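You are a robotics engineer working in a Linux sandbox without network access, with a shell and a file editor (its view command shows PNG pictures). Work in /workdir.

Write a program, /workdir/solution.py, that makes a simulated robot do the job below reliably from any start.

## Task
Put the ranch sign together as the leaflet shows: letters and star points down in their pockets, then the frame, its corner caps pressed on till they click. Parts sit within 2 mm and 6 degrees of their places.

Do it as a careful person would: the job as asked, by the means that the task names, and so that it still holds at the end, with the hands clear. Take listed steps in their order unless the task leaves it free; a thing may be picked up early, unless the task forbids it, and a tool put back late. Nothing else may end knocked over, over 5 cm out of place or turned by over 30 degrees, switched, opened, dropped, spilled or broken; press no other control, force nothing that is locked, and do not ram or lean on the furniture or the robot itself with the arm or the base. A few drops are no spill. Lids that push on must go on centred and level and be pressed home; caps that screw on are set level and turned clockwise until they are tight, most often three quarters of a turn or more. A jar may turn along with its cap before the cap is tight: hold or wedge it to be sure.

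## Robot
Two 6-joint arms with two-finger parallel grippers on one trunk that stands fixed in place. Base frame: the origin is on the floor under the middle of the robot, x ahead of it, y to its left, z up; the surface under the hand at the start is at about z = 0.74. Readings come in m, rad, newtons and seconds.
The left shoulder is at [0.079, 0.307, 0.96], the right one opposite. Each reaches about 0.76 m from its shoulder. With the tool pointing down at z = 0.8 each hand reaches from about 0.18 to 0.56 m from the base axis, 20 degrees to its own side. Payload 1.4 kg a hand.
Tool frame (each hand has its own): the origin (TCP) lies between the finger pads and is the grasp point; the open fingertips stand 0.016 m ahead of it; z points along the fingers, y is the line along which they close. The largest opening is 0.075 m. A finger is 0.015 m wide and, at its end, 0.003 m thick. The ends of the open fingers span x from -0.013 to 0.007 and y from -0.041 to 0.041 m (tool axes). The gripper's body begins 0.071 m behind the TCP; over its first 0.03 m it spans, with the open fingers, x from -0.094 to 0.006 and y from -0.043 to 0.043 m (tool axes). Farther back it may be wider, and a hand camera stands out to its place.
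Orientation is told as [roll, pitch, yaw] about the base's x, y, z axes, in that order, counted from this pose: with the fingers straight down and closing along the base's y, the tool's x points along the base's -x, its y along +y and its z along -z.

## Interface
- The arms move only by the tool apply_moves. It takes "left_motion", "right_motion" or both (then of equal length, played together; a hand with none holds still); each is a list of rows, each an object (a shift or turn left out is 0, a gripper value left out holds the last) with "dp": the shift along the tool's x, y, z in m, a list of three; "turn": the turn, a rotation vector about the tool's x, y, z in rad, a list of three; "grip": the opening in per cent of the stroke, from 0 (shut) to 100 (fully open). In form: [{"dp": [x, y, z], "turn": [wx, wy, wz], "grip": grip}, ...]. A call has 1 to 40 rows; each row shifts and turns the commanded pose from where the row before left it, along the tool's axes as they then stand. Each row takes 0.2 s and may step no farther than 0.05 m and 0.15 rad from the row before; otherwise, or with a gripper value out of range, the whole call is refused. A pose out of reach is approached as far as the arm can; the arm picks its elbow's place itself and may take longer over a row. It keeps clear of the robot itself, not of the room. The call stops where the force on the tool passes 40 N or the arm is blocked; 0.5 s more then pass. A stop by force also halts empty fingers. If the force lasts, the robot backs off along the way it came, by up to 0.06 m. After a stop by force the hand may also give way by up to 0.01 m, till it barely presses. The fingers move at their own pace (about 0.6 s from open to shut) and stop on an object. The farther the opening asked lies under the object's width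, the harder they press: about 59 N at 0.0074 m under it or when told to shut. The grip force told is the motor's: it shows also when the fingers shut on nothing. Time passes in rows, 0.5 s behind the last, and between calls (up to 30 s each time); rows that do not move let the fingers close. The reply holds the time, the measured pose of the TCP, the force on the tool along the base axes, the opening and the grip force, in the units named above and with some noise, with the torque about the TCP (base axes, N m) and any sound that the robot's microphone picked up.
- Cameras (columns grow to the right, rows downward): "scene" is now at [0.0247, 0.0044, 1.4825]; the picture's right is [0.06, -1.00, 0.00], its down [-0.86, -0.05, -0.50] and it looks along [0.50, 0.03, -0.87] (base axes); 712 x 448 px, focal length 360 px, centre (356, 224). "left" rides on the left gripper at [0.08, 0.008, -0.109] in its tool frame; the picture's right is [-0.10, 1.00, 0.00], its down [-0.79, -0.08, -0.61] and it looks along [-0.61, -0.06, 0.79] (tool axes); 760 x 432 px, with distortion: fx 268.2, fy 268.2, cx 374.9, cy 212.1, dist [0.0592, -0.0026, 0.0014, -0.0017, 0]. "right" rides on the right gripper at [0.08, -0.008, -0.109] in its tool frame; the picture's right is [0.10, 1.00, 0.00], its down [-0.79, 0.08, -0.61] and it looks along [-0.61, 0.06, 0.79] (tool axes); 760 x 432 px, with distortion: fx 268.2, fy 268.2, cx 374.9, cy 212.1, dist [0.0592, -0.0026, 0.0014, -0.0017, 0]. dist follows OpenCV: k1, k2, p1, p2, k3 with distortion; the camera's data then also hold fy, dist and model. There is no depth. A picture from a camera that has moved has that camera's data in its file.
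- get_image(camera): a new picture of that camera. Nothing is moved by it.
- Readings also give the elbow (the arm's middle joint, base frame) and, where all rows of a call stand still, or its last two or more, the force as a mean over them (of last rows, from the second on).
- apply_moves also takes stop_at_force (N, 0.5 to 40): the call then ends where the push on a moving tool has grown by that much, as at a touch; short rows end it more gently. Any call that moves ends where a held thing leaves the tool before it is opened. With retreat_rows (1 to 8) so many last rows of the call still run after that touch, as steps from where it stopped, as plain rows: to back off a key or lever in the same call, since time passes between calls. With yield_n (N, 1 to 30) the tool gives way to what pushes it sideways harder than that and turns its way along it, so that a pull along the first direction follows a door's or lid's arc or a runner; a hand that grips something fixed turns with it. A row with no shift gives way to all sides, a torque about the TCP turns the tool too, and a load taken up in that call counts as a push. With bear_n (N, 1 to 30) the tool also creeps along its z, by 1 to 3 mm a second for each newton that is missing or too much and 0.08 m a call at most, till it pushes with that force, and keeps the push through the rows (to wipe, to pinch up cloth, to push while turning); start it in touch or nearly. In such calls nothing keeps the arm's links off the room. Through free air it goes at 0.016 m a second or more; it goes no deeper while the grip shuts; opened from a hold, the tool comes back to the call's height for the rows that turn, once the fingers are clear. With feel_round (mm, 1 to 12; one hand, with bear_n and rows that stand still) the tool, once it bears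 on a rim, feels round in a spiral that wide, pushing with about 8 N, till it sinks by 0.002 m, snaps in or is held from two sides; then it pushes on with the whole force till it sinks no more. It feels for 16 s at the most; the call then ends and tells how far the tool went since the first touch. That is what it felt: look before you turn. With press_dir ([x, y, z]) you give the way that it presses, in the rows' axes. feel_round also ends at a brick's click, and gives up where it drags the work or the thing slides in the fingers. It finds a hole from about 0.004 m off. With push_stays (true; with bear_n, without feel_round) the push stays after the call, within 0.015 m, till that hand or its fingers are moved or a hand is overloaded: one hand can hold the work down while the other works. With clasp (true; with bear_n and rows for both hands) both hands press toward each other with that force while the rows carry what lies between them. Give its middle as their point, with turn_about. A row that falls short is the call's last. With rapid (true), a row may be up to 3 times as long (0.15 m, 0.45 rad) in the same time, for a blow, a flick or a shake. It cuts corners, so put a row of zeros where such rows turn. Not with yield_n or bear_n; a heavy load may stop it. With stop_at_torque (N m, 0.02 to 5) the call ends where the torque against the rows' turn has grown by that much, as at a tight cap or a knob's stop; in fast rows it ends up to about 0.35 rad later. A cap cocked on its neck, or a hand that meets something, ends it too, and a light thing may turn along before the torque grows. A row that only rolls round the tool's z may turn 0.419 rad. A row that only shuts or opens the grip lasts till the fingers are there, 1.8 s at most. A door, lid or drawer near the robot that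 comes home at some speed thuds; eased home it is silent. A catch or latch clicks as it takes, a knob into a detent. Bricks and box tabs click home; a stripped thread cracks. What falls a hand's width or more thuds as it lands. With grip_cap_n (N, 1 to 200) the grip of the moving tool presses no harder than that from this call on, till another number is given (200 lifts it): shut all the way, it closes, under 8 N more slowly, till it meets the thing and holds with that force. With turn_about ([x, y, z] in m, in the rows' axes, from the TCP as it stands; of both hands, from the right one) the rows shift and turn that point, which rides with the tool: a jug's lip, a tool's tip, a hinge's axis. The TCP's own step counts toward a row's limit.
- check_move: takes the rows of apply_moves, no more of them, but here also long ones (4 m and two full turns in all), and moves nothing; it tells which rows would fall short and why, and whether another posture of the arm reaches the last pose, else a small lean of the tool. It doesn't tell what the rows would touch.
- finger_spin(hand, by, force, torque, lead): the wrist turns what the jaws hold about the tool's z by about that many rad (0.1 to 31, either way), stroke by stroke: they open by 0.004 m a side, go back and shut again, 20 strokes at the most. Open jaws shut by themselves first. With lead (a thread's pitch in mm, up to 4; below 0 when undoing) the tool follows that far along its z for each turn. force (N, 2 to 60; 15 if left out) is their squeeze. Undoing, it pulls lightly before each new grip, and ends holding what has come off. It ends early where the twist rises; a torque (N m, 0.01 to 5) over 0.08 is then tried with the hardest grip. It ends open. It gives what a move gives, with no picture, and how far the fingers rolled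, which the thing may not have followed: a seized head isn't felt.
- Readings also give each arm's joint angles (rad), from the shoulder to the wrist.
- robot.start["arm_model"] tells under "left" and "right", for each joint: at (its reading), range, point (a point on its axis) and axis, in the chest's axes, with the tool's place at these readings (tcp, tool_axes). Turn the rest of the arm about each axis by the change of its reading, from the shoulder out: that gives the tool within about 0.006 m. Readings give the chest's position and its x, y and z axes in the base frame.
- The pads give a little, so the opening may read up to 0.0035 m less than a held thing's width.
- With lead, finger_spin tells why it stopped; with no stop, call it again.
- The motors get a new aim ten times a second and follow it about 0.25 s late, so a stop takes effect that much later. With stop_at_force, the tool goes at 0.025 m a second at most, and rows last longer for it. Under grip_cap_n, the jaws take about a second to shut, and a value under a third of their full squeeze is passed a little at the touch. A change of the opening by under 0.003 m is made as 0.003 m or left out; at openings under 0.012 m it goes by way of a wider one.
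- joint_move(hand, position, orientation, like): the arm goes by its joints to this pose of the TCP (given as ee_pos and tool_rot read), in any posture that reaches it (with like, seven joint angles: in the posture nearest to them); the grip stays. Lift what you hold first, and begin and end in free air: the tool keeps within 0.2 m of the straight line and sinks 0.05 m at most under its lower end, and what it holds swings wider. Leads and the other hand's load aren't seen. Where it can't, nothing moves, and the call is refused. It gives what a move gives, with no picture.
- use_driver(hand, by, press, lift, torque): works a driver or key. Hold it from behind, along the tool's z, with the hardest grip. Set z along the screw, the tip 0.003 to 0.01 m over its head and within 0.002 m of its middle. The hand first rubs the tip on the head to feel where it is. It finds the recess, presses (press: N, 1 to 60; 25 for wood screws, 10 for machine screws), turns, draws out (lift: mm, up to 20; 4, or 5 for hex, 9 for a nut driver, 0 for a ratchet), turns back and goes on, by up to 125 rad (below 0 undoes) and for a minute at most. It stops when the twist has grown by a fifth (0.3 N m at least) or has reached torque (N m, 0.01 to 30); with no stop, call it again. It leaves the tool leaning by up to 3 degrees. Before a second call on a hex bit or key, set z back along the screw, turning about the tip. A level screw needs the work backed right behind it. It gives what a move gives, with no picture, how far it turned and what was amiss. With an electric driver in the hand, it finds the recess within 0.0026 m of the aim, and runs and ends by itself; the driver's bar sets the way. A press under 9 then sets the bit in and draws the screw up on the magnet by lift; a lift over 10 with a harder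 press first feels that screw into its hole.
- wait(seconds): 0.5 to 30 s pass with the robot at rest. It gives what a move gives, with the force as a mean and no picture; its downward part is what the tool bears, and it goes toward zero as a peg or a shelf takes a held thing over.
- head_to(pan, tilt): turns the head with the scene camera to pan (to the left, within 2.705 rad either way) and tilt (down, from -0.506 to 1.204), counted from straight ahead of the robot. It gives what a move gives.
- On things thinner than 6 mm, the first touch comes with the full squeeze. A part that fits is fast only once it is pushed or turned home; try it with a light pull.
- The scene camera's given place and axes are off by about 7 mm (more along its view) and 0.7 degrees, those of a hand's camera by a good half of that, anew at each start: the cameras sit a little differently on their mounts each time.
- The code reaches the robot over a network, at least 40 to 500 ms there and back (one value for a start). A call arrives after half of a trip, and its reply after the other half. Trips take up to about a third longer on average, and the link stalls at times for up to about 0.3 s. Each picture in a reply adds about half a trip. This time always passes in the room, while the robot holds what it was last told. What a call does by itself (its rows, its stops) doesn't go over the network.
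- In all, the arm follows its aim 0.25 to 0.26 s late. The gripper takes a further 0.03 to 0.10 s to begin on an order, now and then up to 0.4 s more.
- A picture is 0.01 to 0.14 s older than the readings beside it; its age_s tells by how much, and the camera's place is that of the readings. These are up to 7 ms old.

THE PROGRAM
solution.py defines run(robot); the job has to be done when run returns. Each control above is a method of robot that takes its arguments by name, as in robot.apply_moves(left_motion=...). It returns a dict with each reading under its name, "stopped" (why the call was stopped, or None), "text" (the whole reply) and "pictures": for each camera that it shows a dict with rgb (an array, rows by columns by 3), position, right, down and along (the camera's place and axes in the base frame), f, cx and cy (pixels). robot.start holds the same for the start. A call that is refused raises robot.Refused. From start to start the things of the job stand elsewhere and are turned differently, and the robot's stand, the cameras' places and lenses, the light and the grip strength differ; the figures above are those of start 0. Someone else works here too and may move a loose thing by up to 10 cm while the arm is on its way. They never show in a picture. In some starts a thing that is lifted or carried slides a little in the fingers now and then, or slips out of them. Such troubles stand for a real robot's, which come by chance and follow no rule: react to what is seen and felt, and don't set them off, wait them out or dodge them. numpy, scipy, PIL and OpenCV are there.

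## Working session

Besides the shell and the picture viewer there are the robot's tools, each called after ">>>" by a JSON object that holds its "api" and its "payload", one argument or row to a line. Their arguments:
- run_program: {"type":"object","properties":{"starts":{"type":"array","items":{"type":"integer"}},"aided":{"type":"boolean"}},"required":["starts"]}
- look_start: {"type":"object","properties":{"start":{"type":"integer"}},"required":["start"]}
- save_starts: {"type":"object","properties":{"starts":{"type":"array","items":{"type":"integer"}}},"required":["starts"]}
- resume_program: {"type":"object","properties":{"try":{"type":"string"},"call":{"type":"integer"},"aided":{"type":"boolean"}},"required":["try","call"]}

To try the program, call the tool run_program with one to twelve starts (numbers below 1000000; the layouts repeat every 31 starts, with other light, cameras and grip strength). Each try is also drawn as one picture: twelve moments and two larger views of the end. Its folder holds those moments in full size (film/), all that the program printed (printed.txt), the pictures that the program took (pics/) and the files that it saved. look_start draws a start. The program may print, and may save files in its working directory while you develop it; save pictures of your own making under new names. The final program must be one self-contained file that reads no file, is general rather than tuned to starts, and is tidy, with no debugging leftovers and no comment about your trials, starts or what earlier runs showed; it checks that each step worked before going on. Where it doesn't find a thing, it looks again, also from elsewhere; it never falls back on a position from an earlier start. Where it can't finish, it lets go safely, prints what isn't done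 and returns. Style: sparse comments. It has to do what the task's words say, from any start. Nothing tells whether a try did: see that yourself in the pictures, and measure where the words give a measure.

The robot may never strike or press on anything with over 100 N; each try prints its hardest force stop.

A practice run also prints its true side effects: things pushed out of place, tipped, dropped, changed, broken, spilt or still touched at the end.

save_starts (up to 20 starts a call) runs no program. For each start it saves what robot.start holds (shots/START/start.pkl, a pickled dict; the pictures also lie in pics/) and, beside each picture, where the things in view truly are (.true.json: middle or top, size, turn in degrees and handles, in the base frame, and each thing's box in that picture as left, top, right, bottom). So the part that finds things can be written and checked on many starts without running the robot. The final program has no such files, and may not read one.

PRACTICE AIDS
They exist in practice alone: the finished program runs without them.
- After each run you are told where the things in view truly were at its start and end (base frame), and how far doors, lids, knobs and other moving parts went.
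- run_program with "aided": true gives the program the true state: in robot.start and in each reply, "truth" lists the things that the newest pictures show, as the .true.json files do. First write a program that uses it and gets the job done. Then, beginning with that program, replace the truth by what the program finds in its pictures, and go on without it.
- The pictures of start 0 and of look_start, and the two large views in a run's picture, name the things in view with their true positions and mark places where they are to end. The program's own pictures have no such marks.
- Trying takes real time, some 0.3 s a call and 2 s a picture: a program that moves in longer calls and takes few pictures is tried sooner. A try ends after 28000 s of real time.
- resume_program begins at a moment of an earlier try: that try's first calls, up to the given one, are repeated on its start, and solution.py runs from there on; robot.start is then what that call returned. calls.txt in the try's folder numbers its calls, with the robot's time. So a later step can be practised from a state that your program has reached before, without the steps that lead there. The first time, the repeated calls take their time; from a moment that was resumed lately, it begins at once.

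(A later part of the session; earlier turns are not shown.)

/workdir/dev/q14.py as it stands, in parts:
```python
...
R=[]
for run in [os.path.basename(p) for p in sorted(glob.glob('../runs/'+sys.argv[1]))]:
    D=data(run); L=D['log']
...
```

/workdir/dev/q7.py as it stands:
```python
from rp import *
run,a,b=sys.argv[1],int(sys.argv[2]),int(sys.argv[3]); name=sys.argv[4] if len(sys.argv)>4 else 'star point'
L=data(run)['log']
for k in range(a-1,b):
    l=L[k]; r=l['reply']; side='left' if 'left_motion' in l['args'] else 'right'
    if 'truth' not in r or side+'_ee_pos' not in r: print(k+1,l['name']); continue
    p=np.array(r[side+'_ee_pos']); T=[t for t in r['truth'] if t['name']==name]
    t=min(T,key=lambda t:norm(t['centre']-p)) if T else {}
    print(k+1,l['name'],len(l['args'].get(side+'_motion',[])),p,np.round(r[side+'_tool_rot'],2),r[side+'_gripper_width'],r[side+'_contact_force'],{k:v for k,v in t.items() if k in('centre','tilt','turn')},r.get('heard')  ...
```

>>> {"api": "run_program", "payload": {
  "starts": [46,47,51,52,53,54],
  "aided": true
}}

```text
start 46: the program ran to its end; ended at 845 s after 413 calls; force stops 0; side effects: none; picture: runs/027_start46/film.png
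truly, at the start (base frame, m): wooden r letter middle [0.29, -0.252, 0.749], turned 82.0 degrees; wooden a letter middle [0.454, -0.345, 0.749], turned 54.0 degrees; wooden n letter middle [0.355, -0.414, 0.749], turned 47.0 degrees; wooden c letter middle [0.359, -0.535, 0.749], turned -172.0 degrees; wooden h letter middle [0.66, -0.381, 0.749], turned 18.0 degrees; star point middle [0.317, -0.329, 0.751], turned 144.0 degrees; star point middle [0.262, -0.174, 0.751], turned -135.0 degrees; star point middle [0.526, -0.415, 0.751], turned -133.0 degrees; star point middle [0.573, -0.3, 0.751], turned -156.0 degrees; star point middle [0.534, -0.537, 0.751], turned 18.0 degrees; short frame rail middle [0.416, 0.237, 0.748], turned 5.0 degrees; long frame rail middle [0.545, 0.358, 0.748], turned 9.0 degrees; short frame rail middle [0.399, 0.293, 0.748], turned 2.0 degrees; long frame rail middle [0.419, 0.488, 0.748], turned 23.0 degrees; corner cap middle [0.594, -0.467, 0.748], turned -55.0 degrees; corner cap middle [0.602, -0.145, 0.748], turned 155.0 degrees
truly, at the end (base frame, m): wooden r letter middle [0.381, 0.103, 0.762], turned -90.0 degrees; wooden a letter middle [0.381, 0.052, 0.762], turned -90.0 degrees; wooden n letter middle [0.381, 0.001, 0.762], turned 90.0 degrees; wooden c letter middle [0.381, -0.05, 0.762], turned -90.0 degrees; wooden h letter middle [0.381, -0.101, 0.762], turned 90.0 degrees; star point middle [0.442, -0.016, 0.764], turned 126.0 degrees; star point middle [0.441, 0.018, 0.764], turned 54.0 degrees; star point middle [0.474, -0.027, 0.764], turned -161.0 degrees; star point middle [0.474, 0.028, 0.764], turned -18.0 degrees; star point middle [0.494, 0.0, 0.764], turned -89.0 degrees; short frame rail middle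 [0.435, 0.15, 0.766], turned 0.0 degrees; long frame rail middle [0.332, 0.0, 0.766], turned -90.0 degrees; short frame rail middle [0.435, -0.149, 0.766], turned -180.0 degrees; long frame rail middle [0.538, 0.0, 0.766], turned -90.0 degrees; corner cap middle [0.538, 0.149, 0.783], turned -123.0 degrees; corner cap middle [0.332, 0.149, 0.783], turned -174.0 degrees

start 47: the program ran to its end; ended at 886 s after 475 calls; force stops 0; side effects: none; picture: runs/027_start47/film.png
truly, at the start (base frame, m): wooden r letter middle [0.318, -0.339, 0.749], turned -24.0 degrees; wooden a letter middle [0.574, -0.38, 0.749], turned 168.0 degrees; wooden n letter middle [0.339, -0.25, 0.749], turned -149.0 degrees; wooden c letter middle [0.549, -0.143, 0.749], turned -39.0 degrees; wooden h letter middle [0.442, -0.159, 0.749], turned -114.0 degrees; star point middle [0.508, -0.256, 0.751], turned -99.0 degrees; star point middle [0.501, -0.327, 0.751], turned -31.0 degrees; star point middle [0.417, -0.259, 0.751], turned 111.0 degrees; star point middle [0.249, 0.043, 0.751], turned -178.0 degrees; star point middle [0.294, -0.164, 0.751], turned 138.0 degrees; short frame rail middle [0.448, 0.325, 0.748], turned 4.0 degrees; long frame rail middle [0.458, 0.475, 0.748], turned -4.0 degrees; short frame rail middle [0.556, 0.384, 0.748], turned 4.0 degrees; long frame rail middle [0.436, 0.584, 0.748], turned -177.0 degrees; corner cap middle [0.627, -0.263, 0.748], turned -23.0 degrees; corner cap middle [0.448, -0.42, 0.748], turned 79.0 degrees
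truly, at the end (base frame, m): wooden r letter middle [0.381, 0.202, 0.762], turned -89.0 degrees; wooden a letter middle [0.381, 0.151, 0.762], turned -90.0 degrees; wooden n letter middle [0.381, 0.099, 0.762], turned -90.0 degrees; wooden c letter middle [0.381, 0.049, 0.762], turned -90.0 degrees; wooden h letter middle [0.381, -0.002, 0.762], turned -90.0 degrees; star point middle [0.474, 0.128, 0.764], turned -18.0 degrees; star point middle [0.442, 0.117, 0.764], turned 54.0 degrees; star point middle [0.494, 0.1, 0.764], turned -90.0 degrees; star point middle [0.442, 0.083, 0.764], turned 126.0 degrees; star point middle [0.474, 0.073, 0.764], turned -161.0 degrees; short frame rail middle [0.435, 0.249, 0.766], turned 0.0 degrees; long frame rail middle [0.538, 0.1, 0.766], turned -90.0 degrees; short frame rail middle [0.436, -0.05, 0.766], turned 0.0 degrees; long frame rail middle [0.332, 0.099, 0.766], turned 90.0 degrees; corner cap middle [0.332, -0.049, 0.783], turned -73.0 degrees; corner cap middle [0.538, -0.049, 0.783], turned 111.0 degrees

start 51: the program ran to its end; ended at 1389 s after 762 calls; force stops 0; side effects: none; picture: runs/027_start51/film.png
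truly, at the start (base frame, m): wooden r letter middle [0.327, -0.141, 0.749], turned 166.0 degrees; wooden a letter middle [0.346, -0.313, 0.749], turned 53.0 degrees; wooden n letter middle [0.305, 0.046, 0.749], turned -142.0 degrees; wooden c letter middle [0.348, -0.067, 0.749], turned 3.0 degrees; wooden h letter middle [0.324, -0.231, 0.749], turned -122.0 degrees; star point middle [0.522, -0.317, 0.751], turned 83.0 degrees; star point middle [0.461, -0.233, 0.751], turned 145.0 degrees; star point middle [0.68, -0.155, 0.751], turned -154.0 degrees; star point middle [0.72, -0.304, 0.751], turned -62.0 degrees; star point middle [0.415, -0.085, 0.751], turned -168.0 degrees; short frame rail middle [0.413, 0.394, 0.748], turned -176.0 degrees; long frame rail middle [0.484, 0.5, 0.748], turned 4.0 degrees; short frame rail middle [0.513, 0.443, 0.748], turned -2.0 degrees; long frame rail middle [0.572, 0.61, 0.748], turned 158.0 degrees; corner cap middle [0.516, -0.109, 0.748], turned 5.0 degrees; corner cap middle [0.659, 0.111, 0.748], turned 70.0 degrees
truly, at the end (base frame, m): wooden r letter middle [0.43, 0.253, 0.762], turned -90.0 degrees; wooden a letter middle [0.43, 0.202, 0.762], turned -90.0 degrees; wooden n letter middle [0.43, 0.151, 0.762], turned -90.0 degrees; wooden c letter middle [0.43, 0.1, 0.762], turned -90.0 degrees; wooden h letter middle [0.43, 0.049, 0.762], turned -90.0 degrees; star point middle [0.523, 0.123, 0.764], turned -162.0 degrees; star point middle [0.523, 0.178, 0.764], turned -18.0 degrees; star point middle [0.49, 0.168, 0.764], turned 54.0 degrees; star point middle [0.491, 0.134, 0.764], turned 126.0 degrees; star point middle [0.543, 0.151, 0.764], turned -90.0 degrees; short frame rail middle [0.484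, 0.3, 0.766], turned 180.0 degrees; long frame rail middle [0.381, 0.151, 0.766], turned -90.0 degrees; short frame rail middle [0.484, 0.002, 0.766], turned 0.0 degrees; long frame rail middle [0.586, 0.15, 0.77], turned 90.0 degrees; corner cap middle [0.516, -0.109, 0.748], turned 5.0 degrees; corner cap middle [0.659, 0.111, 0.748], turned 70.0 degrees
Not done. Still to be placed: long rail x1, cap x4

start 52: the program ran to its end; ended at 924 s after 484 calls; force stops 0; side effects: none; picture: runs/027_start52/film.png
truly, at the start (base frame, m): wooden r letter middle [0.224, 0.058, 0.749], turned -28.0 degrees; wooden a letter middle [0.268, -0.209, 0.749], turned -76.0 degrees; wooden n letter middle [0.262, -0.326, 0.749], turned -120.0 degrees; wooden c letter middle [0.453, -0.052, 0.749], turned 25.0 degrees; wooden h letter middle [0.423, -0.133, 0.749], turned 69.0 degrees; star point middle [0.52, -0.051, 0.751], turned -178.0 degrees; star point middle [0.316, -0.038, 0.751], turned -150.0 degrees; star point middle [0.323, -0.095, 0.751], turned -103.0 degrees; star point middle [0.239, -0.139, 0.751], turned -19.0 degrees; star point middle [0.545, -0.194, 0.751], turned -54.0 degrees; short frame rail middle [0.331, 0.424, 0.748], turned 11.0 degrees; long frame rail middle [0.366, 0.581, 0.748], turned 7.0 degrees; short frame rail middle [0.363, 0.514, 0.748], turned -1.0 degrees; long frame rail middle [0.401, 0.693, 0.748], turned 18.0 degrees; corner cap middle [0.182, -0.116, 0.748], turned 99.0 degrees; corner cap middle [0.452, 0.008, 0.748], turned -174.0 degrees
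truly, at the end (base frame, m): wooden r letter middle [0.332, 0.302, 0.762], turned -90.0 degrees; wooden a letter middle [0.332, 0.251, 0.762], turned -90.0 degrees; wooden n letter middle [0.331, 0.2, 0.762], turned 90.0 degrees; wooden c letter middle [0.331, 0.149, 0.762], turned -90.0 degrees; wooden h letter middle [0.331, 0.098, 0.762], turned 90.0 degrees; star point middle [0.425, 0.172, 0.764], turned -162.0 degrees; star point middle [0.444, 0.199, 0.764], turned -91.0 degrees; star point middle [0.424, 0.227, 0.764], turned -19.0 degrees; star point middle [0.392, 0.182, 0.764], turned 126.0 degrees; star point middle [0.392, 0.217, 0.764], turned 54.0 degrees; short frame rail middle [0.385, 0.051, 0.766], turned 0.0 degrees; long frame rail middle [0.489, 0.2, 0.766], turned -90.0 degrees; short frame rail middle [0.386, 0.349, 0.766], turned 0.0 degrees; long frame rail middle [0.282, 0.199, 0.766], turned -90.0 degrees; corner cap middle [0.489, 0.348, 0.783], turned 8.0 degrees; corner cap middle [0.282, 0.051, 0.783], turned -174.0 degrees

start 53: the program ran to its end; ended at 1137 s after 532 calls; force stops 0; side effects: none; picture: runs/027_start53/film.png
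truly, at the start (base frame, m): wooden r letter middle [0.295, -0.266, 0.749], turned -54.0 degrees; wooden a letter middle [0.495, -0.088, 0.749], turned -10.0 degrees; wooden n letter middle [0.453, -0.192, 0.749], turned 73.0 degrees; wooden c letter middle [0.362, -0.163, 0.749], turned -59.0 degrees; wooden h letter middle [0.379, -0.27, 0.749], turned 3.0 degrees; star point middle [0.222, -0.062, 0.751], turned -79.0 degrees; star point middle [0.2, 0.047, 0.751], turned -54.0 degrees; star point middle [0.519, -0.284, 0.751], turned -94.0 degrees; star point middle [0.55, 0.002, 0.751], turned 148.0 degrees; star point middle [0.523, -0.196, 0.751], turned -4.0 degrees; short frame rail middle [0.458, 0.41, 0.748], turned 14.0 degrees; long frame rail middle [0.44, 0.491, 0.748], turned 0.0 degrees; short frame rail middle [0.335, 0.621, 0.748], turned 2.0 degrees; long frame rail middle [0.349, 0.548, 0.748], turned 5.0 degrees; corner cap middle [0.225, -0.193, 0.748], turned -87.0 degrees; corner cap middle [0.291, -0.078, 0.748], turned 166.0 degrees
truly, at the end (base frame, m): wooden r letter middle [0.332, 0.251, 0.762], turned -90.0 degrees; wooden a letter middle [0.332, 0.201, 0.762], turned -90.0 degrees; wooden n letter middle [0.332, 0.15, 0.762], turned 90.0 degrees; wooden c letter middle [0.332, 0.099, 0.762], turned -91.0 degrees; wooden h letter middle [0.332, 0.048, 0.762], turned -90.0 degrees; star point middle [0.425, 0.177, 0.764], turned -18.0 degrees; star point middle [0.445, 0.15, 0.764], turned -91.0 degrees; star point middle [0.393, 0.167, 0.764], turned 54.0 degrees; star point middle [0.425, 0.122, 0.764], turned -162.0 degrees; star point middle [0.393, 0.132, 0.764], turned 126.0 degrees; short frame rail middle [0.386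, 0.0, 0.766], turned 0.0 degrees; long frame rail middle [0.489, 0.15, 0.766], turned -90.0 degrees; short frame rail middle [0.386, 0.299, 0.766], turned 0.0 degrees; long frame rail middle [0.283, 0.149, 0.766], turned -90.0 degrees; corner cap middle [0.283, 0.298, 0.783], turned 144.0 degrees; corner cap middle [0.283, 0.0, 0.783], turned 176.0 degrees

start 54: the program ran to its end; ended at 819 s after 427 calls; force stops 0; side effects: none; picture: runs/027_start54/film.png
truly, at the start (base frame, m): wooden r letter middle [0.311, -0.279, 0.749], turned 45.0 degrees; wooden a letter middle [0.222, -0.333, 0.749], turned -148.0 degrees; wooden n letter middle [0.556, -0.206, 0.749], turned -117.0 degrees; wooden c letter middle [0.468, -0.173, 0.749], turned -176.0 degrees; wooden h letter middle [0.276, -0.442, 0.749], turned 81.0 degrees; star point middle [0.606, -0.407, 0.751], turned -171.0 degrees; star point middle [0.279, -0.17, 0.751], turned 175.0 degrees; star point middle [0.54, -0.302, 0.751], turned 97.0 degrees; star point middle [0.557, -0.134, 0.751], turned -68.0 degrees; star point middle [0.353, -0.403, 0.751], turned 96.0 degrees; short frame rail middle [0.386, 0.29, 0.748], turned -6.0 degrees; long frame rail middle [0.4, 0.488, 0.748], turned 12.0 degrees; short frame rail middle [0.374, 0.342, 0.748], turned 0.0 degrees; long frame rail middle [0.403, 0.392, 0.748], turned 3.0 degrees; corner cap middle [0.391, -0.267, 0.748], turned 144.0 degrees; corner cap middle [0.463, -0.375, 0.748], turned 95.0 degrees
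truly, at the end (base frame, m): wooden r letter middle [0.33, 0.151, 0.762], turned -89.0 degrees; wooden a letter middle [0.331, 0.1, 0.762], turned -90.0 degrees; wooden n letter middle [0.33, 0.049, 0.762], turned -90.0 degrees; wooden c letter middle [0.331, -0.002, 0.762], turned -90.0 degrees; wooden h letter middle [0.33, -0.053, 0.762], turned 90.0 degrees; star point middle [0.424, 0.021, 0.764], turned -162.0 degrees; star point middle [0.443, 0.049, 0.764], turned -90.0 degrees; star point middle [0.391, 0.066, 0.764], turned 54.0 degrees; star point middle [0.423, 0.076, 0.764], turned -18.0 degrees; star point middle [0.391, 0.032, 0.764], turned 126.0 degrees; short frame rail middle [0.385, 0.198, 0.766], turned 0.0 degrees; long frame rail middle [0.281, 0.05, 0.766], turned -90.0 degrees; short frame rail middle [0.384, -0.1, 0.766], turned 0.0 degrees; long frame rail middle [0.488, 0.05, 0.766], turned -90.0 degrees; corner cap middle [0.281, -0.1, 0.783], turned -145.0 degrees; corner cap middle [0.487, 0.198, 0.783], turned -1.0 degrees
```

```bash
cd /workdir/dev; grep -H "FAIL\|TROUBLE\|LOOSE\|RULED\|STOP\|SLID" ../runs/027_*/out.txt | sed 's/..\/runs\///' | cut -c1-420
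```

```text
027_start46/out.txt:#226 b0.71/1149 d2.5 h0.66|0.76 SLID [ 1.3 0.1 -1.7 -0.1 -0.5 0.4]  [ 0. -0. -0. 0. 0. 0.] down [ 0.2 0.3 1.9 -0. 0. -0.2]
027_start47/out.txt:TROUBLE the part isn't where it was
027_start47/out.txt:#123 b0.76/884 d2.5 h0.39|0.86 SLID [-5.5 -0.2 8.3 1.4 19.1 -0.2]  [-0. 0. 0. 0. 0. 0.] down [-2.5 -1.2 -0.8 -0. 0.1 0. ]
027_start47/out.txt:#221 b0.66/792 d1.0 h0.33|0.42 SLID [-4.6 1.4 4. 0.7 0.6 -0.8]  [ 0. 0. -0. 0. 0. 0.] down [-0.7 1.3 -2.7 0.1 0.1 0.3]
027_start47/out.txt:  try 0 STOP stopped in row 5 (left hand): the held thing left the tool; the commanded pose is now the measured one
027_start47/out.txt:TROUBLE stopped in row 5 (left hand): the held thing left the tool; the commanded pose is now the measured one
027_start51/out.txt:LOOSE long rail TRUTH z0.770 tilt 2
027_start52/out.txt:LOOSE long rail TRUTH z0.770 tilt 2
027_start52/out.txt:  try 1 #393 b0.66/1128 d0.8 h0.40|0.52 SLID [ 0.3 -0.3 2.2 0.3 -7.7 0. ]  [ 0. -0. 0. 0. 0. 0.] (-3.9 1.2 -2.9) S(-0.2 1.5 -5.0) (-1.6 1.3 -7.4) (-2.0 0.6 -7.9) HEARD snap (-1.3 0.3 -9.0) (-2.4 1.0 -8.2) HOME
027_start52/out.txt:814 EXAMINE cap [ 0.702 -0.329] #431 b0.00/0 r [(0.02, 1), (0.02, 1), (0.01, 1), (0.0, 1)] lean 0.14 7 #433 b0.00/0 r [(0.12, 1), (0.06, 1), (0.06, 1), (0.06, 1)] lean 0.15 5 RULED OUT 
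027_start52/out.txt:TROUBLE it found no way there; nothing moved
027_start52/out.txt:  try 0 #474 b0.70/1097 d2.4 h0.52|0.63 SLID [ 1.3 0.1 -3. 0.7 -2.8 0.2]  [ 0. -0. 0. 0. 0. 0.] (-3.2 -0.1 1.1) S(4.1 0.9 0.5) (1.6 1.0 -5.2) HEARD snap (0.8 0.1 -7.9) (-0.3 0.8 -6.3) HOME
027_start53/out.txt:  try 1 STOP stopped in row 5 (right hand): the held thing left the tool; the commanded pose is now the measured one
027_start53/out.txt:TROUBLE stopped in row 5 (right hand): the held thing left the tool; the commanded pose is now the measured one
027_start53/out.txt:  try 0 STOP stopped in row 15 (left hand): the held thing left the tool; the commanded pose is now the measured one
027_start53/out.txt:TROUBLE stopped in row 15 (left hand): the held thing left the tool; the commanded pose is now the measured one
027_start53/out.txt:  try 0 #317 b0.63/1147 d1.6 h0.45|0.54 [ 1.6 0.2 -3. -0.7 -0.4 -0.9] (-4.5 -1.2 -0.1) S(2.8 0.3 -1.3) (0.8 0.3 -8.0) (0.3 0.6 -6.0) (-0.4 0.9 -17.8) end [-0.4 0.6 6.4 -0.2 0.2 -0.1] (-0.5 0.0 -10.6) (-0.2 1.4 -18.0) end [-0.2 2.1 5.7 0.4 0.4 0.4] FAIL
027_start53/out.txt:LOOSE short rail TRUTH z0.779 tilt 7
027_start53/out.txt:TROUBLE the part isn't where it was
027_start53/out.txt:#479 b0.63/829 d2.4 h0.45|0.66 SLID [ 0.9 -0.9 -3.9 -1.2 15.2 4.5]  [ 0. -0. 0. 0. 0. 0.] down [-2.3 0. 6.6 -0.7 1.5 -0.2]
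027_start53/out.txt:TROUBLE the part isn't where it was
027_start53/out.txt:TROUBLE the part isn't where it was
027_start53/out.txt:  try 0 #523 b0.53/888 d1.6 h0.45|0.70 SLID [ 3.9 -0.1 -5.3 0.1 1. 0.5]  [ 0. -0. -0. 0. 0. 0.] (-2.8 0.5 0.2) S(4.0 0.1 -1.9) (1.2 -0.1 -5.7) HEARD snap (2.0 0.8 -8.8) (0.0 0.1 -6.9) HOME
027_start54/out.txt:LOOSE long rail TRUTH z0.775 tilt 3
027_start54/out.txt:  try 0 #310 b0.60/1202 d0.9 h0.45|0.59 SLID [-20.8 -0.1 -3.7 -0.8 -2.8 -0.2]  [ 0. -0. -0. 0. 0. 0.] (-2.6 -0.9 0.6) S(0.4 -1.3 0.5) (-0.8 -0.7 0.5) (-5.6 -0.7 0.7) (-5.3 0.7 0.5) S(0.5 1.5 0.4) (-0.7 2.3 0.5) (-4.6 -0.6 0.4) S(4.3 -0.1 -0.2) (3.1 -0.7 -8.6) (0.6 0.6 -9.1) (1.3 0.4 -15.9) end [ 1.3 1.1 0.2 -0.3 0.2 0.3] HOME
```

```bash
cd /workdir/dev; awk '/short rail/{f=1} f' ../runs/027_start51/out.txt | cut -c1-520 | head -70
```

```text
521 short rail left lean 0 to 1 #273 b0.76/973 d0.7 p0.96/391 [ 5.2 -0.4 -0.5] #275 p0.79/291 [ 0.1 0.1 -0.1] miss [ 0.1 -1.1 -1.2] w0.0 w-0.8 
  try 0 #280 b0.66/1157 d0.6 h0.68|0.72 [ 0.1 0. -1.4 -0.5 -1.3 -0.9] (-6.8 -0.3 -0.7) (-2.1 0.6 -0.5) S(3.5 -0.1 -0.9) (2.5 0.3 -9.4) (0.8 0.5 -8.0) (1.2 1.0 -22.6) end [1.2 2. 1.5 0.1 0.2 0.5] HOME
#290 b0.66/1318 d2.2 s0.88/343 rise 1.6   LEFT True TRUTH z0.766 tilt 0
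559 short rail left lean 0 to 0 #292 b0.74/974 d2.4 p0.98/373 [ 8.6 0.9 -0.2] #294 p0.81/299 [ 0.1 -0.5 -0.1] miss [-0.2 0.4 -1.4] w0.0 w-0.8 
  try 0 #299 b0.66/1206 d2.4 h0.67|0.68 [ 0.2 0.1 -2. -0.5 -1. 0.3] (-5.1 1.0 -0.1) S(4.3 1.4 -4.5) (2.3 1.5 -15.4) (1.6 0.6 -13.5) (2.4 -0.0 -23.5) end [ 2.4 0.5 1.4 -0. -0.2 0.3] HOME
#308 b0.64/1337 d2.6 s0.87/335 rise 0.3   LEFT True TRUTH z0.766 tilt 0
#310 b0.67/1037 d2.7 s0.84/234 rise 0.7 inspected short rail 1 1
#312 b0.74/809 d2.0 s0.84/245 rise -0.0 inspected short rail 1 1
#314 b0.66/1102 d1.9 s0.57/178 rise 2.3 inspected short rail 1 1
#316 b0.58/582 d1.7 s0.53/454 rise 0.1 inspected short rail 1 1
look [0.492 0.149] 18 2 True []
614 long rail left lean 0 to 1 #321 b0.76/904 d1.5 p0.95/315 [2.8 2.5 0.4] #323 p0.82/236 [0. 0. 0.1] miss [ 0.5 -1.3 -1. ] w0.0 w-0.8 
  try 0 #328 b0.68/1219 d1.4 h0.72 [ 0.2 -0.1 -1.2 0.1 -0.2 -0.5] (-5.3 -3.7 -0.2) (-2.9 1.6 -0.6) S(2.5 0.3 -5.1) (1.5 0.2 -10.2) (-1.0 -0.3 -10.8) (-0.8 0.6 -16.3) end [-0.8 1.4 0.3 -0.2 -0. 0.4] HOME
#338 b0.66/1291 d2.2 s0.81/254 rise -0.5   LEFT True TRUTH z0.766 tilt 0
653 long rail left lean 20 to 0 #340 b0.82/667 d0.9 p0.95/414 [1. 5.6 0.2] #342 p0.85/365 [-0.1 -0.2 -0. ] miss [-0.4 -1.1 -4. ] miss [-0.9 -0.4 -3.9] miss [-1.4 -2.7 -4. ] miss [1.7 1.9 2.2] w0.0 w-0.8 
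  try 3 (via 21 0 ) #350 b0.67/1290 d3.5 h0.74 [-1. -0.1 -0.8 0.3 0.4 0.2] (-7.2 -0.3 0.2) (-3.2 -0.5 -0.1) S(1.6 0.0 0.1) (0.5 1.2 -15.0) (-0.2 1.2 -13.1) (0.1 1.4 -14.4) end [0.1 2.8 1.8 5.1 0.1 0.3] HOME
#360 b0.61/1358 d2.4 s0.90/383 rise 9.2 #362 b0.53/738 d2.3 s0.62/605 rise 8.6 inspected long rail 0 1
#364 b0.47/477 d0.8 s0.61/604 rise -1.5 inspected long rail 1 1
#366 b0.35/658 d2.2 s0.56/618 rise 8.3 inspected long rail 0 1
LOOSE long rail TRUTH z0.770 tilt 2
  LEFT False TRUTH z0.770 tilt 2
710 EXAMINE long rail [0.595 0.149] #368 b0.62/838 d2.1 r [(0.6, 0)] lean 0.63 3 is 0 TRUTH z0.770 tilt 2
714 DRAG long rail left 30 [0.598 0.151] [ 0. 11. 16.] #370 b0.60/800 d1.6 p0.52/319 [ 0.1 -2.1 0.1] #372 p0.45/236 [-1.1 0.1 0.1] over [-2.468 -1.225 7.993] on [ 1.818 -0.259 1.157] #374 off [-8.159 -2.971 9.045]
#376 look [0.492 0.149] 17 2 True []
#382 b0.70/1481 d2.1 search []
#384 b0.75/1663 d2.1 search []
#386 b0.50/424 d1.2 search []
#389 b0.80/1172 d2.1 search []
#391 b0.79/283 d1.8 search []
#393 b0.66/458 d1.4 search []
look [0.492 0.149] 17 2 True []
#398 b0.70/1497 d1.7 search []
#400 b0.75/1651 d2.0 search []
#402 b0.50/430 d0.8 search []
#405 b0.78/1137 d1.6 search []
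#407 b0.80/277 d1.6 search []
#409 b0.66/435 d1.6 search []
look [0.492 0.149] 17 2 True []
#414 b0.70/1490 d1.6 search []
#416 b0.75/1656 d1.9 search []
#418 b0.48/391 d0.9 search []
#421 b0.79/1146 d1.3 search []
#423 b0.78/276 d1.4 search []
#425 b0.65/452 d1.6 search []
look [0.492 0.149] 17 2 True []
#430 b0.71/1506 d1.5 search []
#432 b0.75/1652 d1.9 search []
#434 b0.47/404 d1.2 search []
#437 b0.78/1116 d1.4 search []
#439 b0.77/263 d1.3 search []
#441 b0.66/452 d1.5 search []
look [0.492 0.149] 17 2 True []
#446 b0.71/1517 d1.2 search []
#448 b0.76/1644 d1.7 search []
#450 b0.49/413 d1.0 search []
#453 b0.79/1145 d1.3 search []
#455 b0.78/279 d1.2 search []
#457 b0.65/433 d1.6 search []
look [0.492 0.149] 17 2 True []
#462 b0.70/1471 d1.2 search []
#464 b0.74/1626 d1.6 search []
#466 b0.51/433 d1.0 search []
#469 b0.77/1119 d1.2 search []
#471 b0.78/270 d1.2 search []
#473 b0.66/444 d1.6 search []
look [0.492 0.149] 17 2 True []
#478 b0.71/1509 d1.0 search []
#480 b0.75/1619 d1.8 search []
#482 b0.50/426 d0.8 search []
#485 b0.78/1136 d1.1 search []
```

```bash
cd /workdir/dev; for s in 52 54; do echo == $s; awk '/long rail/{f=1} /cap/{f=0} f' ../runs/027_start$s/out.txt | cut -c1-620 | head -30; done; echo == 53;  awk '/short rail/{f=1} / cap /{f=0} f' ../runs/027_start53/out.txt | cut -c1-620 | head -40
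```

```text
== 52
553 long rail left lean -15 to 0 #294 b0.84/646 d2.1 p1.00/240 [-0. 0.6 0.2] #296 p0.85/193 [ 0.2 -0.4 0. ] miss [-0. 0.2 -2.2] w-0.1 w-0.5 
  try 0 #301 b0.76/1267 d3.1 h0.67|0.68 [-0.6 -0.2 -0.5 0.2 1.1 0.3] (-4.5 -1.3 -0.6) S(3.5 0.0 -5.7) (2.4 -0.4 -14.2) (0.3 -0.7 -13.8) (0.2 1.0 -16.5) end [ 0.3 1.2 0.7 -0.1 -0.3 0.1] HOME
#310 b0.72/1073 d1.0 s0.92/214 rise 4.1 #312 b0.56/822 d0.9 s0.65/607 rise 7.0 inspected long rail 0 1
#314 b0.49/472 d2.9 s0.72/689 rise -1.1 inspected long rail 1 1
#316 b0.36/363 d0.0 s0.54/512 rise 6.1 inspected long rail 0 1
LOOSE long rail TRUTH z0.770 tilt 2
  LEFT False TRUTH z0.770 tilt 2
602 EXAMINE long rail [0.493 0.205] #318 b0.69/802 d1.0 r [(0.65, 0)] lean 0.69 3 is 0 TRUTH z0.770 tilt 2
604 long rail left lean 0 to 0 #320 b0.64/1113 d2.5 p0.98/246 [ 3.7 -4.8 -0.4] #322 p0.96/175 [ 0.7 -0.1 -0.1] miss [ 1.8 -0.6 -0.5] w-0.1 w-0.5 
  try 0 #328 b0.67/1164 d1.0 h0.62|0.62 [ 0.1 -0.3 -0.5 0. -1.2 0.2] (-3.2 -1.6 -1.6) S(5.2 0.1 -2.2) (3.7 -0.3 -16.1) (1.2 0.0 -13.9) (0.3 1.3 -18.2) end [ 0.3 0.9 -2.4 -0. 0.3 -0.2] HOME
#337 b0.68/1272 d1.9 s0.92/268 rise 3.0   LEFT True TRUTH z0.766 tilt 0
640 long rail left lean 0 to 1 #339 b0.00/0 p0.99/291 [ 1.5 0.3 -0.2] #341 p0.57/156 [ 0.7 -0.7 -0.1] miss [ 0.1 0.3 -2.1] w-0.1 w-0.5 
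  try 0 (via 21 0 ) #346 b0.67/1228 d1.2 h0.64|0.65 [-1.2 -0.3 -1. -0.2 0.2 0.4] (-5.6 -1.0 -0.5) S(2.8 0.4 -3.6) (1.9 0.6 -9.3) (-0.2 0.2 -8.8) (0.3 0.7 -16.1) end [ 0.2 0.6 0.1 -0.2 0.1 -0. ] HOME
#355 b0.63/1337 d1.4 s0.76/220 rise 0.0   LEFT True TRUTH z0.766 tilt 0
#357 b0.59/1273 d1.1 s0.63/459 rise -1.0 inspected long rail 1 1
(via 21 0 ) #359 b0.53/777 d0.6 s0.85/340 rise 0.9 inspected long rail 1 1
#361 b0.71/1038 d1.1 s0.57/543 rise -0.5 inspected long rail 1 1
#363 b0.49/509 d2.1 s0.46/436 rise -0.5 inspected long rail 1 1
look [0.388 0.207] 17 2 True []
== 54
477 long rail left lean -15 to 0 #257 b0.77/718 d1.7 p1.00/250 [1.4 1.7 0.2] #259 p0.87/211 [-0. 0. 0.] miss [ 0.8 -0.6 1.7] w-0.3 w-0.5 
  try 0 #264 b0.61/941 d2.0 h0.46|0.53 [-0.3 -0.1 0.3 0.3 0.4 -0.1] (-6.6 -3.0 -0.5) (-2.9 1.0 -0.9) S(2.6 -1.6 -5.7) (1.0 -1.4 -14.6) (-0.5 -1.9 -14.5) (-1.7 0.1 -16.3) end [-1.8 1.6 -2.5 0.1 1. 0.5] HOME
#274 b0.68/913 d1.2 s0.91/204 rise 0.2   LEFT True TRUTH z0.766 tilt 0
517 long rail left lean -15 to 1 #276 b0.63/267 d1.4 p1.00/236 [3. 2.9 0.2] #278 p0.98/224 [-0. 0.1 0. ] miss [-1.3 -0.5 0.1] w0.0 w-0.5 
  try 0 #283 b0.59/1095 d0.4 h0.59|0.63 [-0.5 -0.2 0.5 -0. -0.1 0.3] (-5.1 -0.7 -1.6) S(2.6 -0.6 -4.5) (0.5 -0.6 -11.3) (-0.7 -0.3 -9.1) (-1.3 -0.2 -14.4) end [-1.3 0.2 1.5 -0.2 0.3 0.2] HOME
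#292 b0.61/978 d1.2 s0.82/186 rise 4.0 #294 b0.61/1304 d1.2 s0.94/719 rise 17.9 inspected long rail 0 1
#297 b0.45/599 d1.6 s0.69/685 rise 16.3 inspected long rail 0 1
LOOSE long rail TRUTH z0.775 tilt 3
  LEFT False TRUTH z0.775 tilt 3
566 EXAMINE long rail [0.267 0.057] #299 b0.63/1097 d2.2 r [(0.76, 0)] is 0 TRUTH z0.775 tilt 3
569 long rail left lean 0 to 1 #302 b0.53/1061 d0.5 p0.76/258 [-13.5 6.2 0.6] #304 p0.51/145 [-0.6 0.3 0.2] miss [-0.4 -1. -0.2] w-0.3 w-0.5 
  try 0 #310 b0.60/1202 d0.9 h0.45|0.59 SLID [-20.8 -0.1 -3.7 -0.8 -2.8 -0.2]  [ 0. -0. -0. 0. 0. 0.] (-2.6 -0.9 0.6) S(0.4 -1.3 0.5) (-0.8 -0.7 0.5) (-5.6 -0.7 0.7) (-5.3 0.7 0.5) S(0.5 1.5 0.4) (-0.7 2.3 0.5) (-4.6 -0.6 0.4) S(4.3 -0.1 -0.2) (3.1 -0.7 -8.6) (0.6 0.6 -9.1) (1.3 0.4 -15.9) end [ 1.3 1.1 0.2 -0.3 0.2 0.3] HOME
#326 b0.57/1207 d0.8 s0.88/272 rise -0.8   LEFT True TRUTH z0.766 tilt 0
#328 b0.59/1011 d1.2 s0.45/399 rise 0.0 inspected long rail 1 1
#330 b0.44/400 d1.3 s0.47/431 rise -1.2 inspected long rail 1 1
#332 b0.67/1460 d1.7 s0.92/687 rise 0.7 inspected long rail 1 1
#334 b0.57/837 d1.0 s0.56/511 rise -0.2 inspected long rail 1 1
look [0.37 0.057] 18 3 True []
== 53
592 short rail left lean -15 to 0 #292 b0.74/498 d1.5 p0.91/313 [ 4.9 0.4 -0.5] #294 p0.77/245 [-0.1 0.1 -0.1] miss [ 0.7 -1.8 -0.8] w-0.2 w-0.6 
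  try 0 #299 b0.68/1279 d2.0 h0.60|0.67 [ 0.6 -0.1 1.2 -0.6 -3.7 -1. ] (-3.1 -0.8 -1.4) S(5.4 1.6 -8.2) (2.8 0.2 -9.3) (1.9 1.0 -11.9) (0.9 -0.4 -22.8) end [ 0.9 1.3 1. -0.2 0.4 0.9] HOME
#308 b0.64/1217 d3.3 s0.89/351 rise 0.5   LEFT True TRUTH z0.766 tilt 0
633 short rail left lean -15 to 1 #310 b0.76/185 d0.7 p0.95/412 [1.2 0.8 0.2] #312 p0.81/280 [0.2 0. 0. ] miss [-0.2 -1.7 -0.5] w-0.2 w-0.6 
  try 0 #317 b0.63/1147 d1.6 h0.45|0.54 [ 1.6 0.2 -3. -0.7 -0.4 -0.9] (-4.5 -1.2 -0.1) S(2.8 0.3 -1.3) (0.8 0.3 -8.0) (0.3 0.6 -6.0) (-0.4 0.9 -17.8) end [-0.4 0.6 6.4 -0.2 0.2 -0.1] (-0.5 0.0 -10.6) (-0.2 1.4 -18.0) end [-0.2 2.1 5.7 0.4 0.4 0.4] FAIL
  try 0 #327 b0.60/1108 d0.7 h0.52|0.54 [ 0.3 -0.2 0.2 -0.4 -0.3 0.8] (-2.9 -0.4 0.3) S(-0.9 -0.1 0.3) (0.1 -0.0 -6.4) (-0.4 0.4 -8.6) (-0.4 0.5 -21.5) end [-0.4 1.4 2.7 0.1 0.1 0.5] HOME
#336 b0.55/1010 d1.1 s0.81/234 rise 11.1 #338 b0.60/1029 d0.9 s0.42/157 rise 8.6 inspected short rail 0 1
#340 b0.58/631 d0.7 s0.81/186 rise 19.4 inspected short rail 0 1
LOOSE short rail TRUTH z0.779 tilt 7
  LEFT False TRUTH z0.779 tilt 7
716 EXAMINE short rail [0.379 0.3 ] (via 21 0 ) #342 b0.64/1043 d1.8 r [(0.59, 0)] lean 0.77 6 is 0 TRUTH z0.779 tilt 7
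720 short rail left lean -15 to 1 #344 b0.54/939 d2.0 p0.79/245 [-0. -0.8 -0.1] #346 p0.66/209 [-0. 0.1 -0.1] miss [ 0. -0.8 -0.3] w-0.2 w-0.9 
  try 0 #352 b0.60/1093 d1.3 h0.49|0.48 [ 0.6 0.3 0.2 -0.4 -2.3 -0.6] (-3.7 -0.2 -1.1) S(3.1 0.6 -3.7) (0.9 0.1 -8.4) (0.1 0.7 -8.7) (-0.7 1.3 -22.0) end [-0.7 2.3 2.5 0.3 0. 0.6] HOME
#361 b0.56/1017 d1.5 s0.89/297 rise -1.4   LEFT True TRUTH z0.766 tilt 0
#363 b0.51/566 d1.3 s0.46/387 rise 0.1 inspected short rail 1 1
#365 b0.57/357 d3.0 s0.49/361 rise -0.3 inspected short rail 1 1
#367 b0.60/1013 d0.4 s0.59/208 rise 4.4 inspected short rail 0 1
#369 b0.64/695 d0.6 s0.66/187 rise 1.4 inspected short rail 1 1
#371 b0.77/826 d2.0 s0.87/314 rise -0.3 inspected short rail 1 1
look [0.379 0.152] 18 3 True []
783 long rail left lean 0 to 0 #376 b0.86/628 d0.9 p0.94/306 [ 0.7 0.9 -0.8] #378 p0.76/222 [-0.1 0.1 -0.1] miss [-0.9 -2.8 -0.8] miss [-3.8 -0.7 -0.3] miss [-1.1 -1.1 -1. ] w-0.2 w-0.6 
  try 0 #385 b0.66/1082 d3.1 h0.70 [ 0.1 -0.1 0.2 0.3 0.2 0.2] (-7.2 -2.4 0.1) (-3.0 0.5 -0.4) S(2.5 -0.3 -3.7) (1.3 -0.5 -11.9) (-0.0 -1.1 -13.4) (-0.1 0.3 -16.0) end [-0.2 0.5 -1.4 0.1 0.8 0.1] HOME
#395 b0.58/1129 d2.3 s0.85/271 rise 2.3   LEFT True TRUTH z0.766 tilt 0
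830 long rail left lean -15 to 1 #397 b0.83/539 d2.3 p1.00/380 [-0.1 1.7 -0.5] #399 p0.85/317 [ 0.2 -0.4 -0.2] miss [-1.3 -0.2 -0.7] w-0.2 w-0.6 
  try 0 #404 b0.64/1039 d1.4 h0.49|0.47 [-0. -0.2 -1.8 0.2 2.1 0.5] (-4.9 -1.0 0.8) S(1.7 -0.3 -0.9) (1.2 -0.2 -8.6) (-0.8 -0.7 -9.6) (-0.5 -0.1 -15.3) end [-0.5 0.2 0.2 0. 0.4 0.1] HOME
#413 b0.61/1095 d0.7 s0.74/226 rise -2.0   LEFT True TRUTH z0.766 tilt 0
#415 b0.67/1161 d1.3 s0.77/313 rise 0.1 inspected long rail 1 1
#417 b0.55/888 d0.7 s0.43/386 rise 0.3 inspected long rail 1 1
#419 b0.64/870 d1.8 s0.50/487 rise -0.1 inspected long rail 1 1
#421 b0.51/429 d1.9 s0.45/423 rise -0.3 inspected long rail 1 1
look [0.379 0.152] 18 2 True []
```

```bash
cd /workdir/dev; python rp.py "[('027_start51',[350,360,362,364])]" "n=2,scale=.95,raw=False"; python q7.py 027_start51 349 362 'long frame rail'
```

```text
349 apply_moves 21 [0.5821 0.2695 0.8087] [ 0.1  -0.44 -1.61] 0.0212 [0.5, -0.4, 0.5] {'centre': [0.583, 0.157, 0.808], 'tilt': 8} 
350 get_image
351 apply_moves 6 [0.5861 0.2709 0.8   ] [ 0.1  -0.46 -1.61] 0.0212 [-3.2, 0.4, 1.6] {'centre': [0.587, 0.156, 0.801], 'tilt': 9} 
352 apply_moves 9 [0.5859 0.267  0.7999] [ 0.1  -0.46 -1.61] 0.0212 [-1.1, -0.5, 3.0] {'centre': [0.587, 0.155, 0.801], 'tilt': 9} 
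353 apply_moves 8 [0.5866 0.2622 0.8002] [ 0.1  -0.46 -1.61] 0.0212 [1.3, 2.3, -0.3] {'centre': [0.589, 0.151, 0.8], 'tilt': 9} 
354 apply_moves 14 [0.5876 0.2621 0.7827] [ 0.1  -0.38 -1.61] 0.0212 [-0.3, 0.9, 0.3] {'centre': [0.589, 0.151, 0.773], 'tilt': 5} 
355 apply_moves 22 [0.5877 0.2622 0.7834] [ 0.1  -0.34 -1.61] 0.0212 [0.6, 0.5, -1.7] {'centre': [0.589, 0.15, 0.771], 'tilt': 5} 
356 apply_moves 25 [0.588  0.2619 0.7821] [ 0.1  -0.34 -1.61] 0.0212 [2.3, 0.2, 4.3] {'centre': [0.589, 0.15, 0.771], 'tilt': 5} 
357 apply_moves 2 [0.5882 0.2615 0.7825] [ 0.1  -0.34 -1.61] 0.0212 [0.4, 1.3, 1.9] {'centre': [0.589, 0.15, 0.771], 'tilt': 5} 
358 apply_moves 1 [0.5867 0.2614 0.7773] [ 0.1  -0.34 -1.61] 0.0263 [-0.8, 1.2, 0.0] {'centre': [0.589, 0.15, 0.77], 'tilt': 2} 
359 apply_moves 6 [0.588  0.2638 0.8234] [ 0.11 -0.34 -1.6 ] 0.0263 [-0.6, -0.8, -1.4] {'centre': [0.589, 0.15, 0.77], 'tilt': 2} 
360 get_image
361 apply_moves 15 [0.5418 0.281  0.8216] [ 0.02 -0.35 -0.05] 0.0749 [-1.0, 0.2, 0.6] {'centre': [0.589, 0.15, 0.77], 'tilt': 2} 
362 get_image
```

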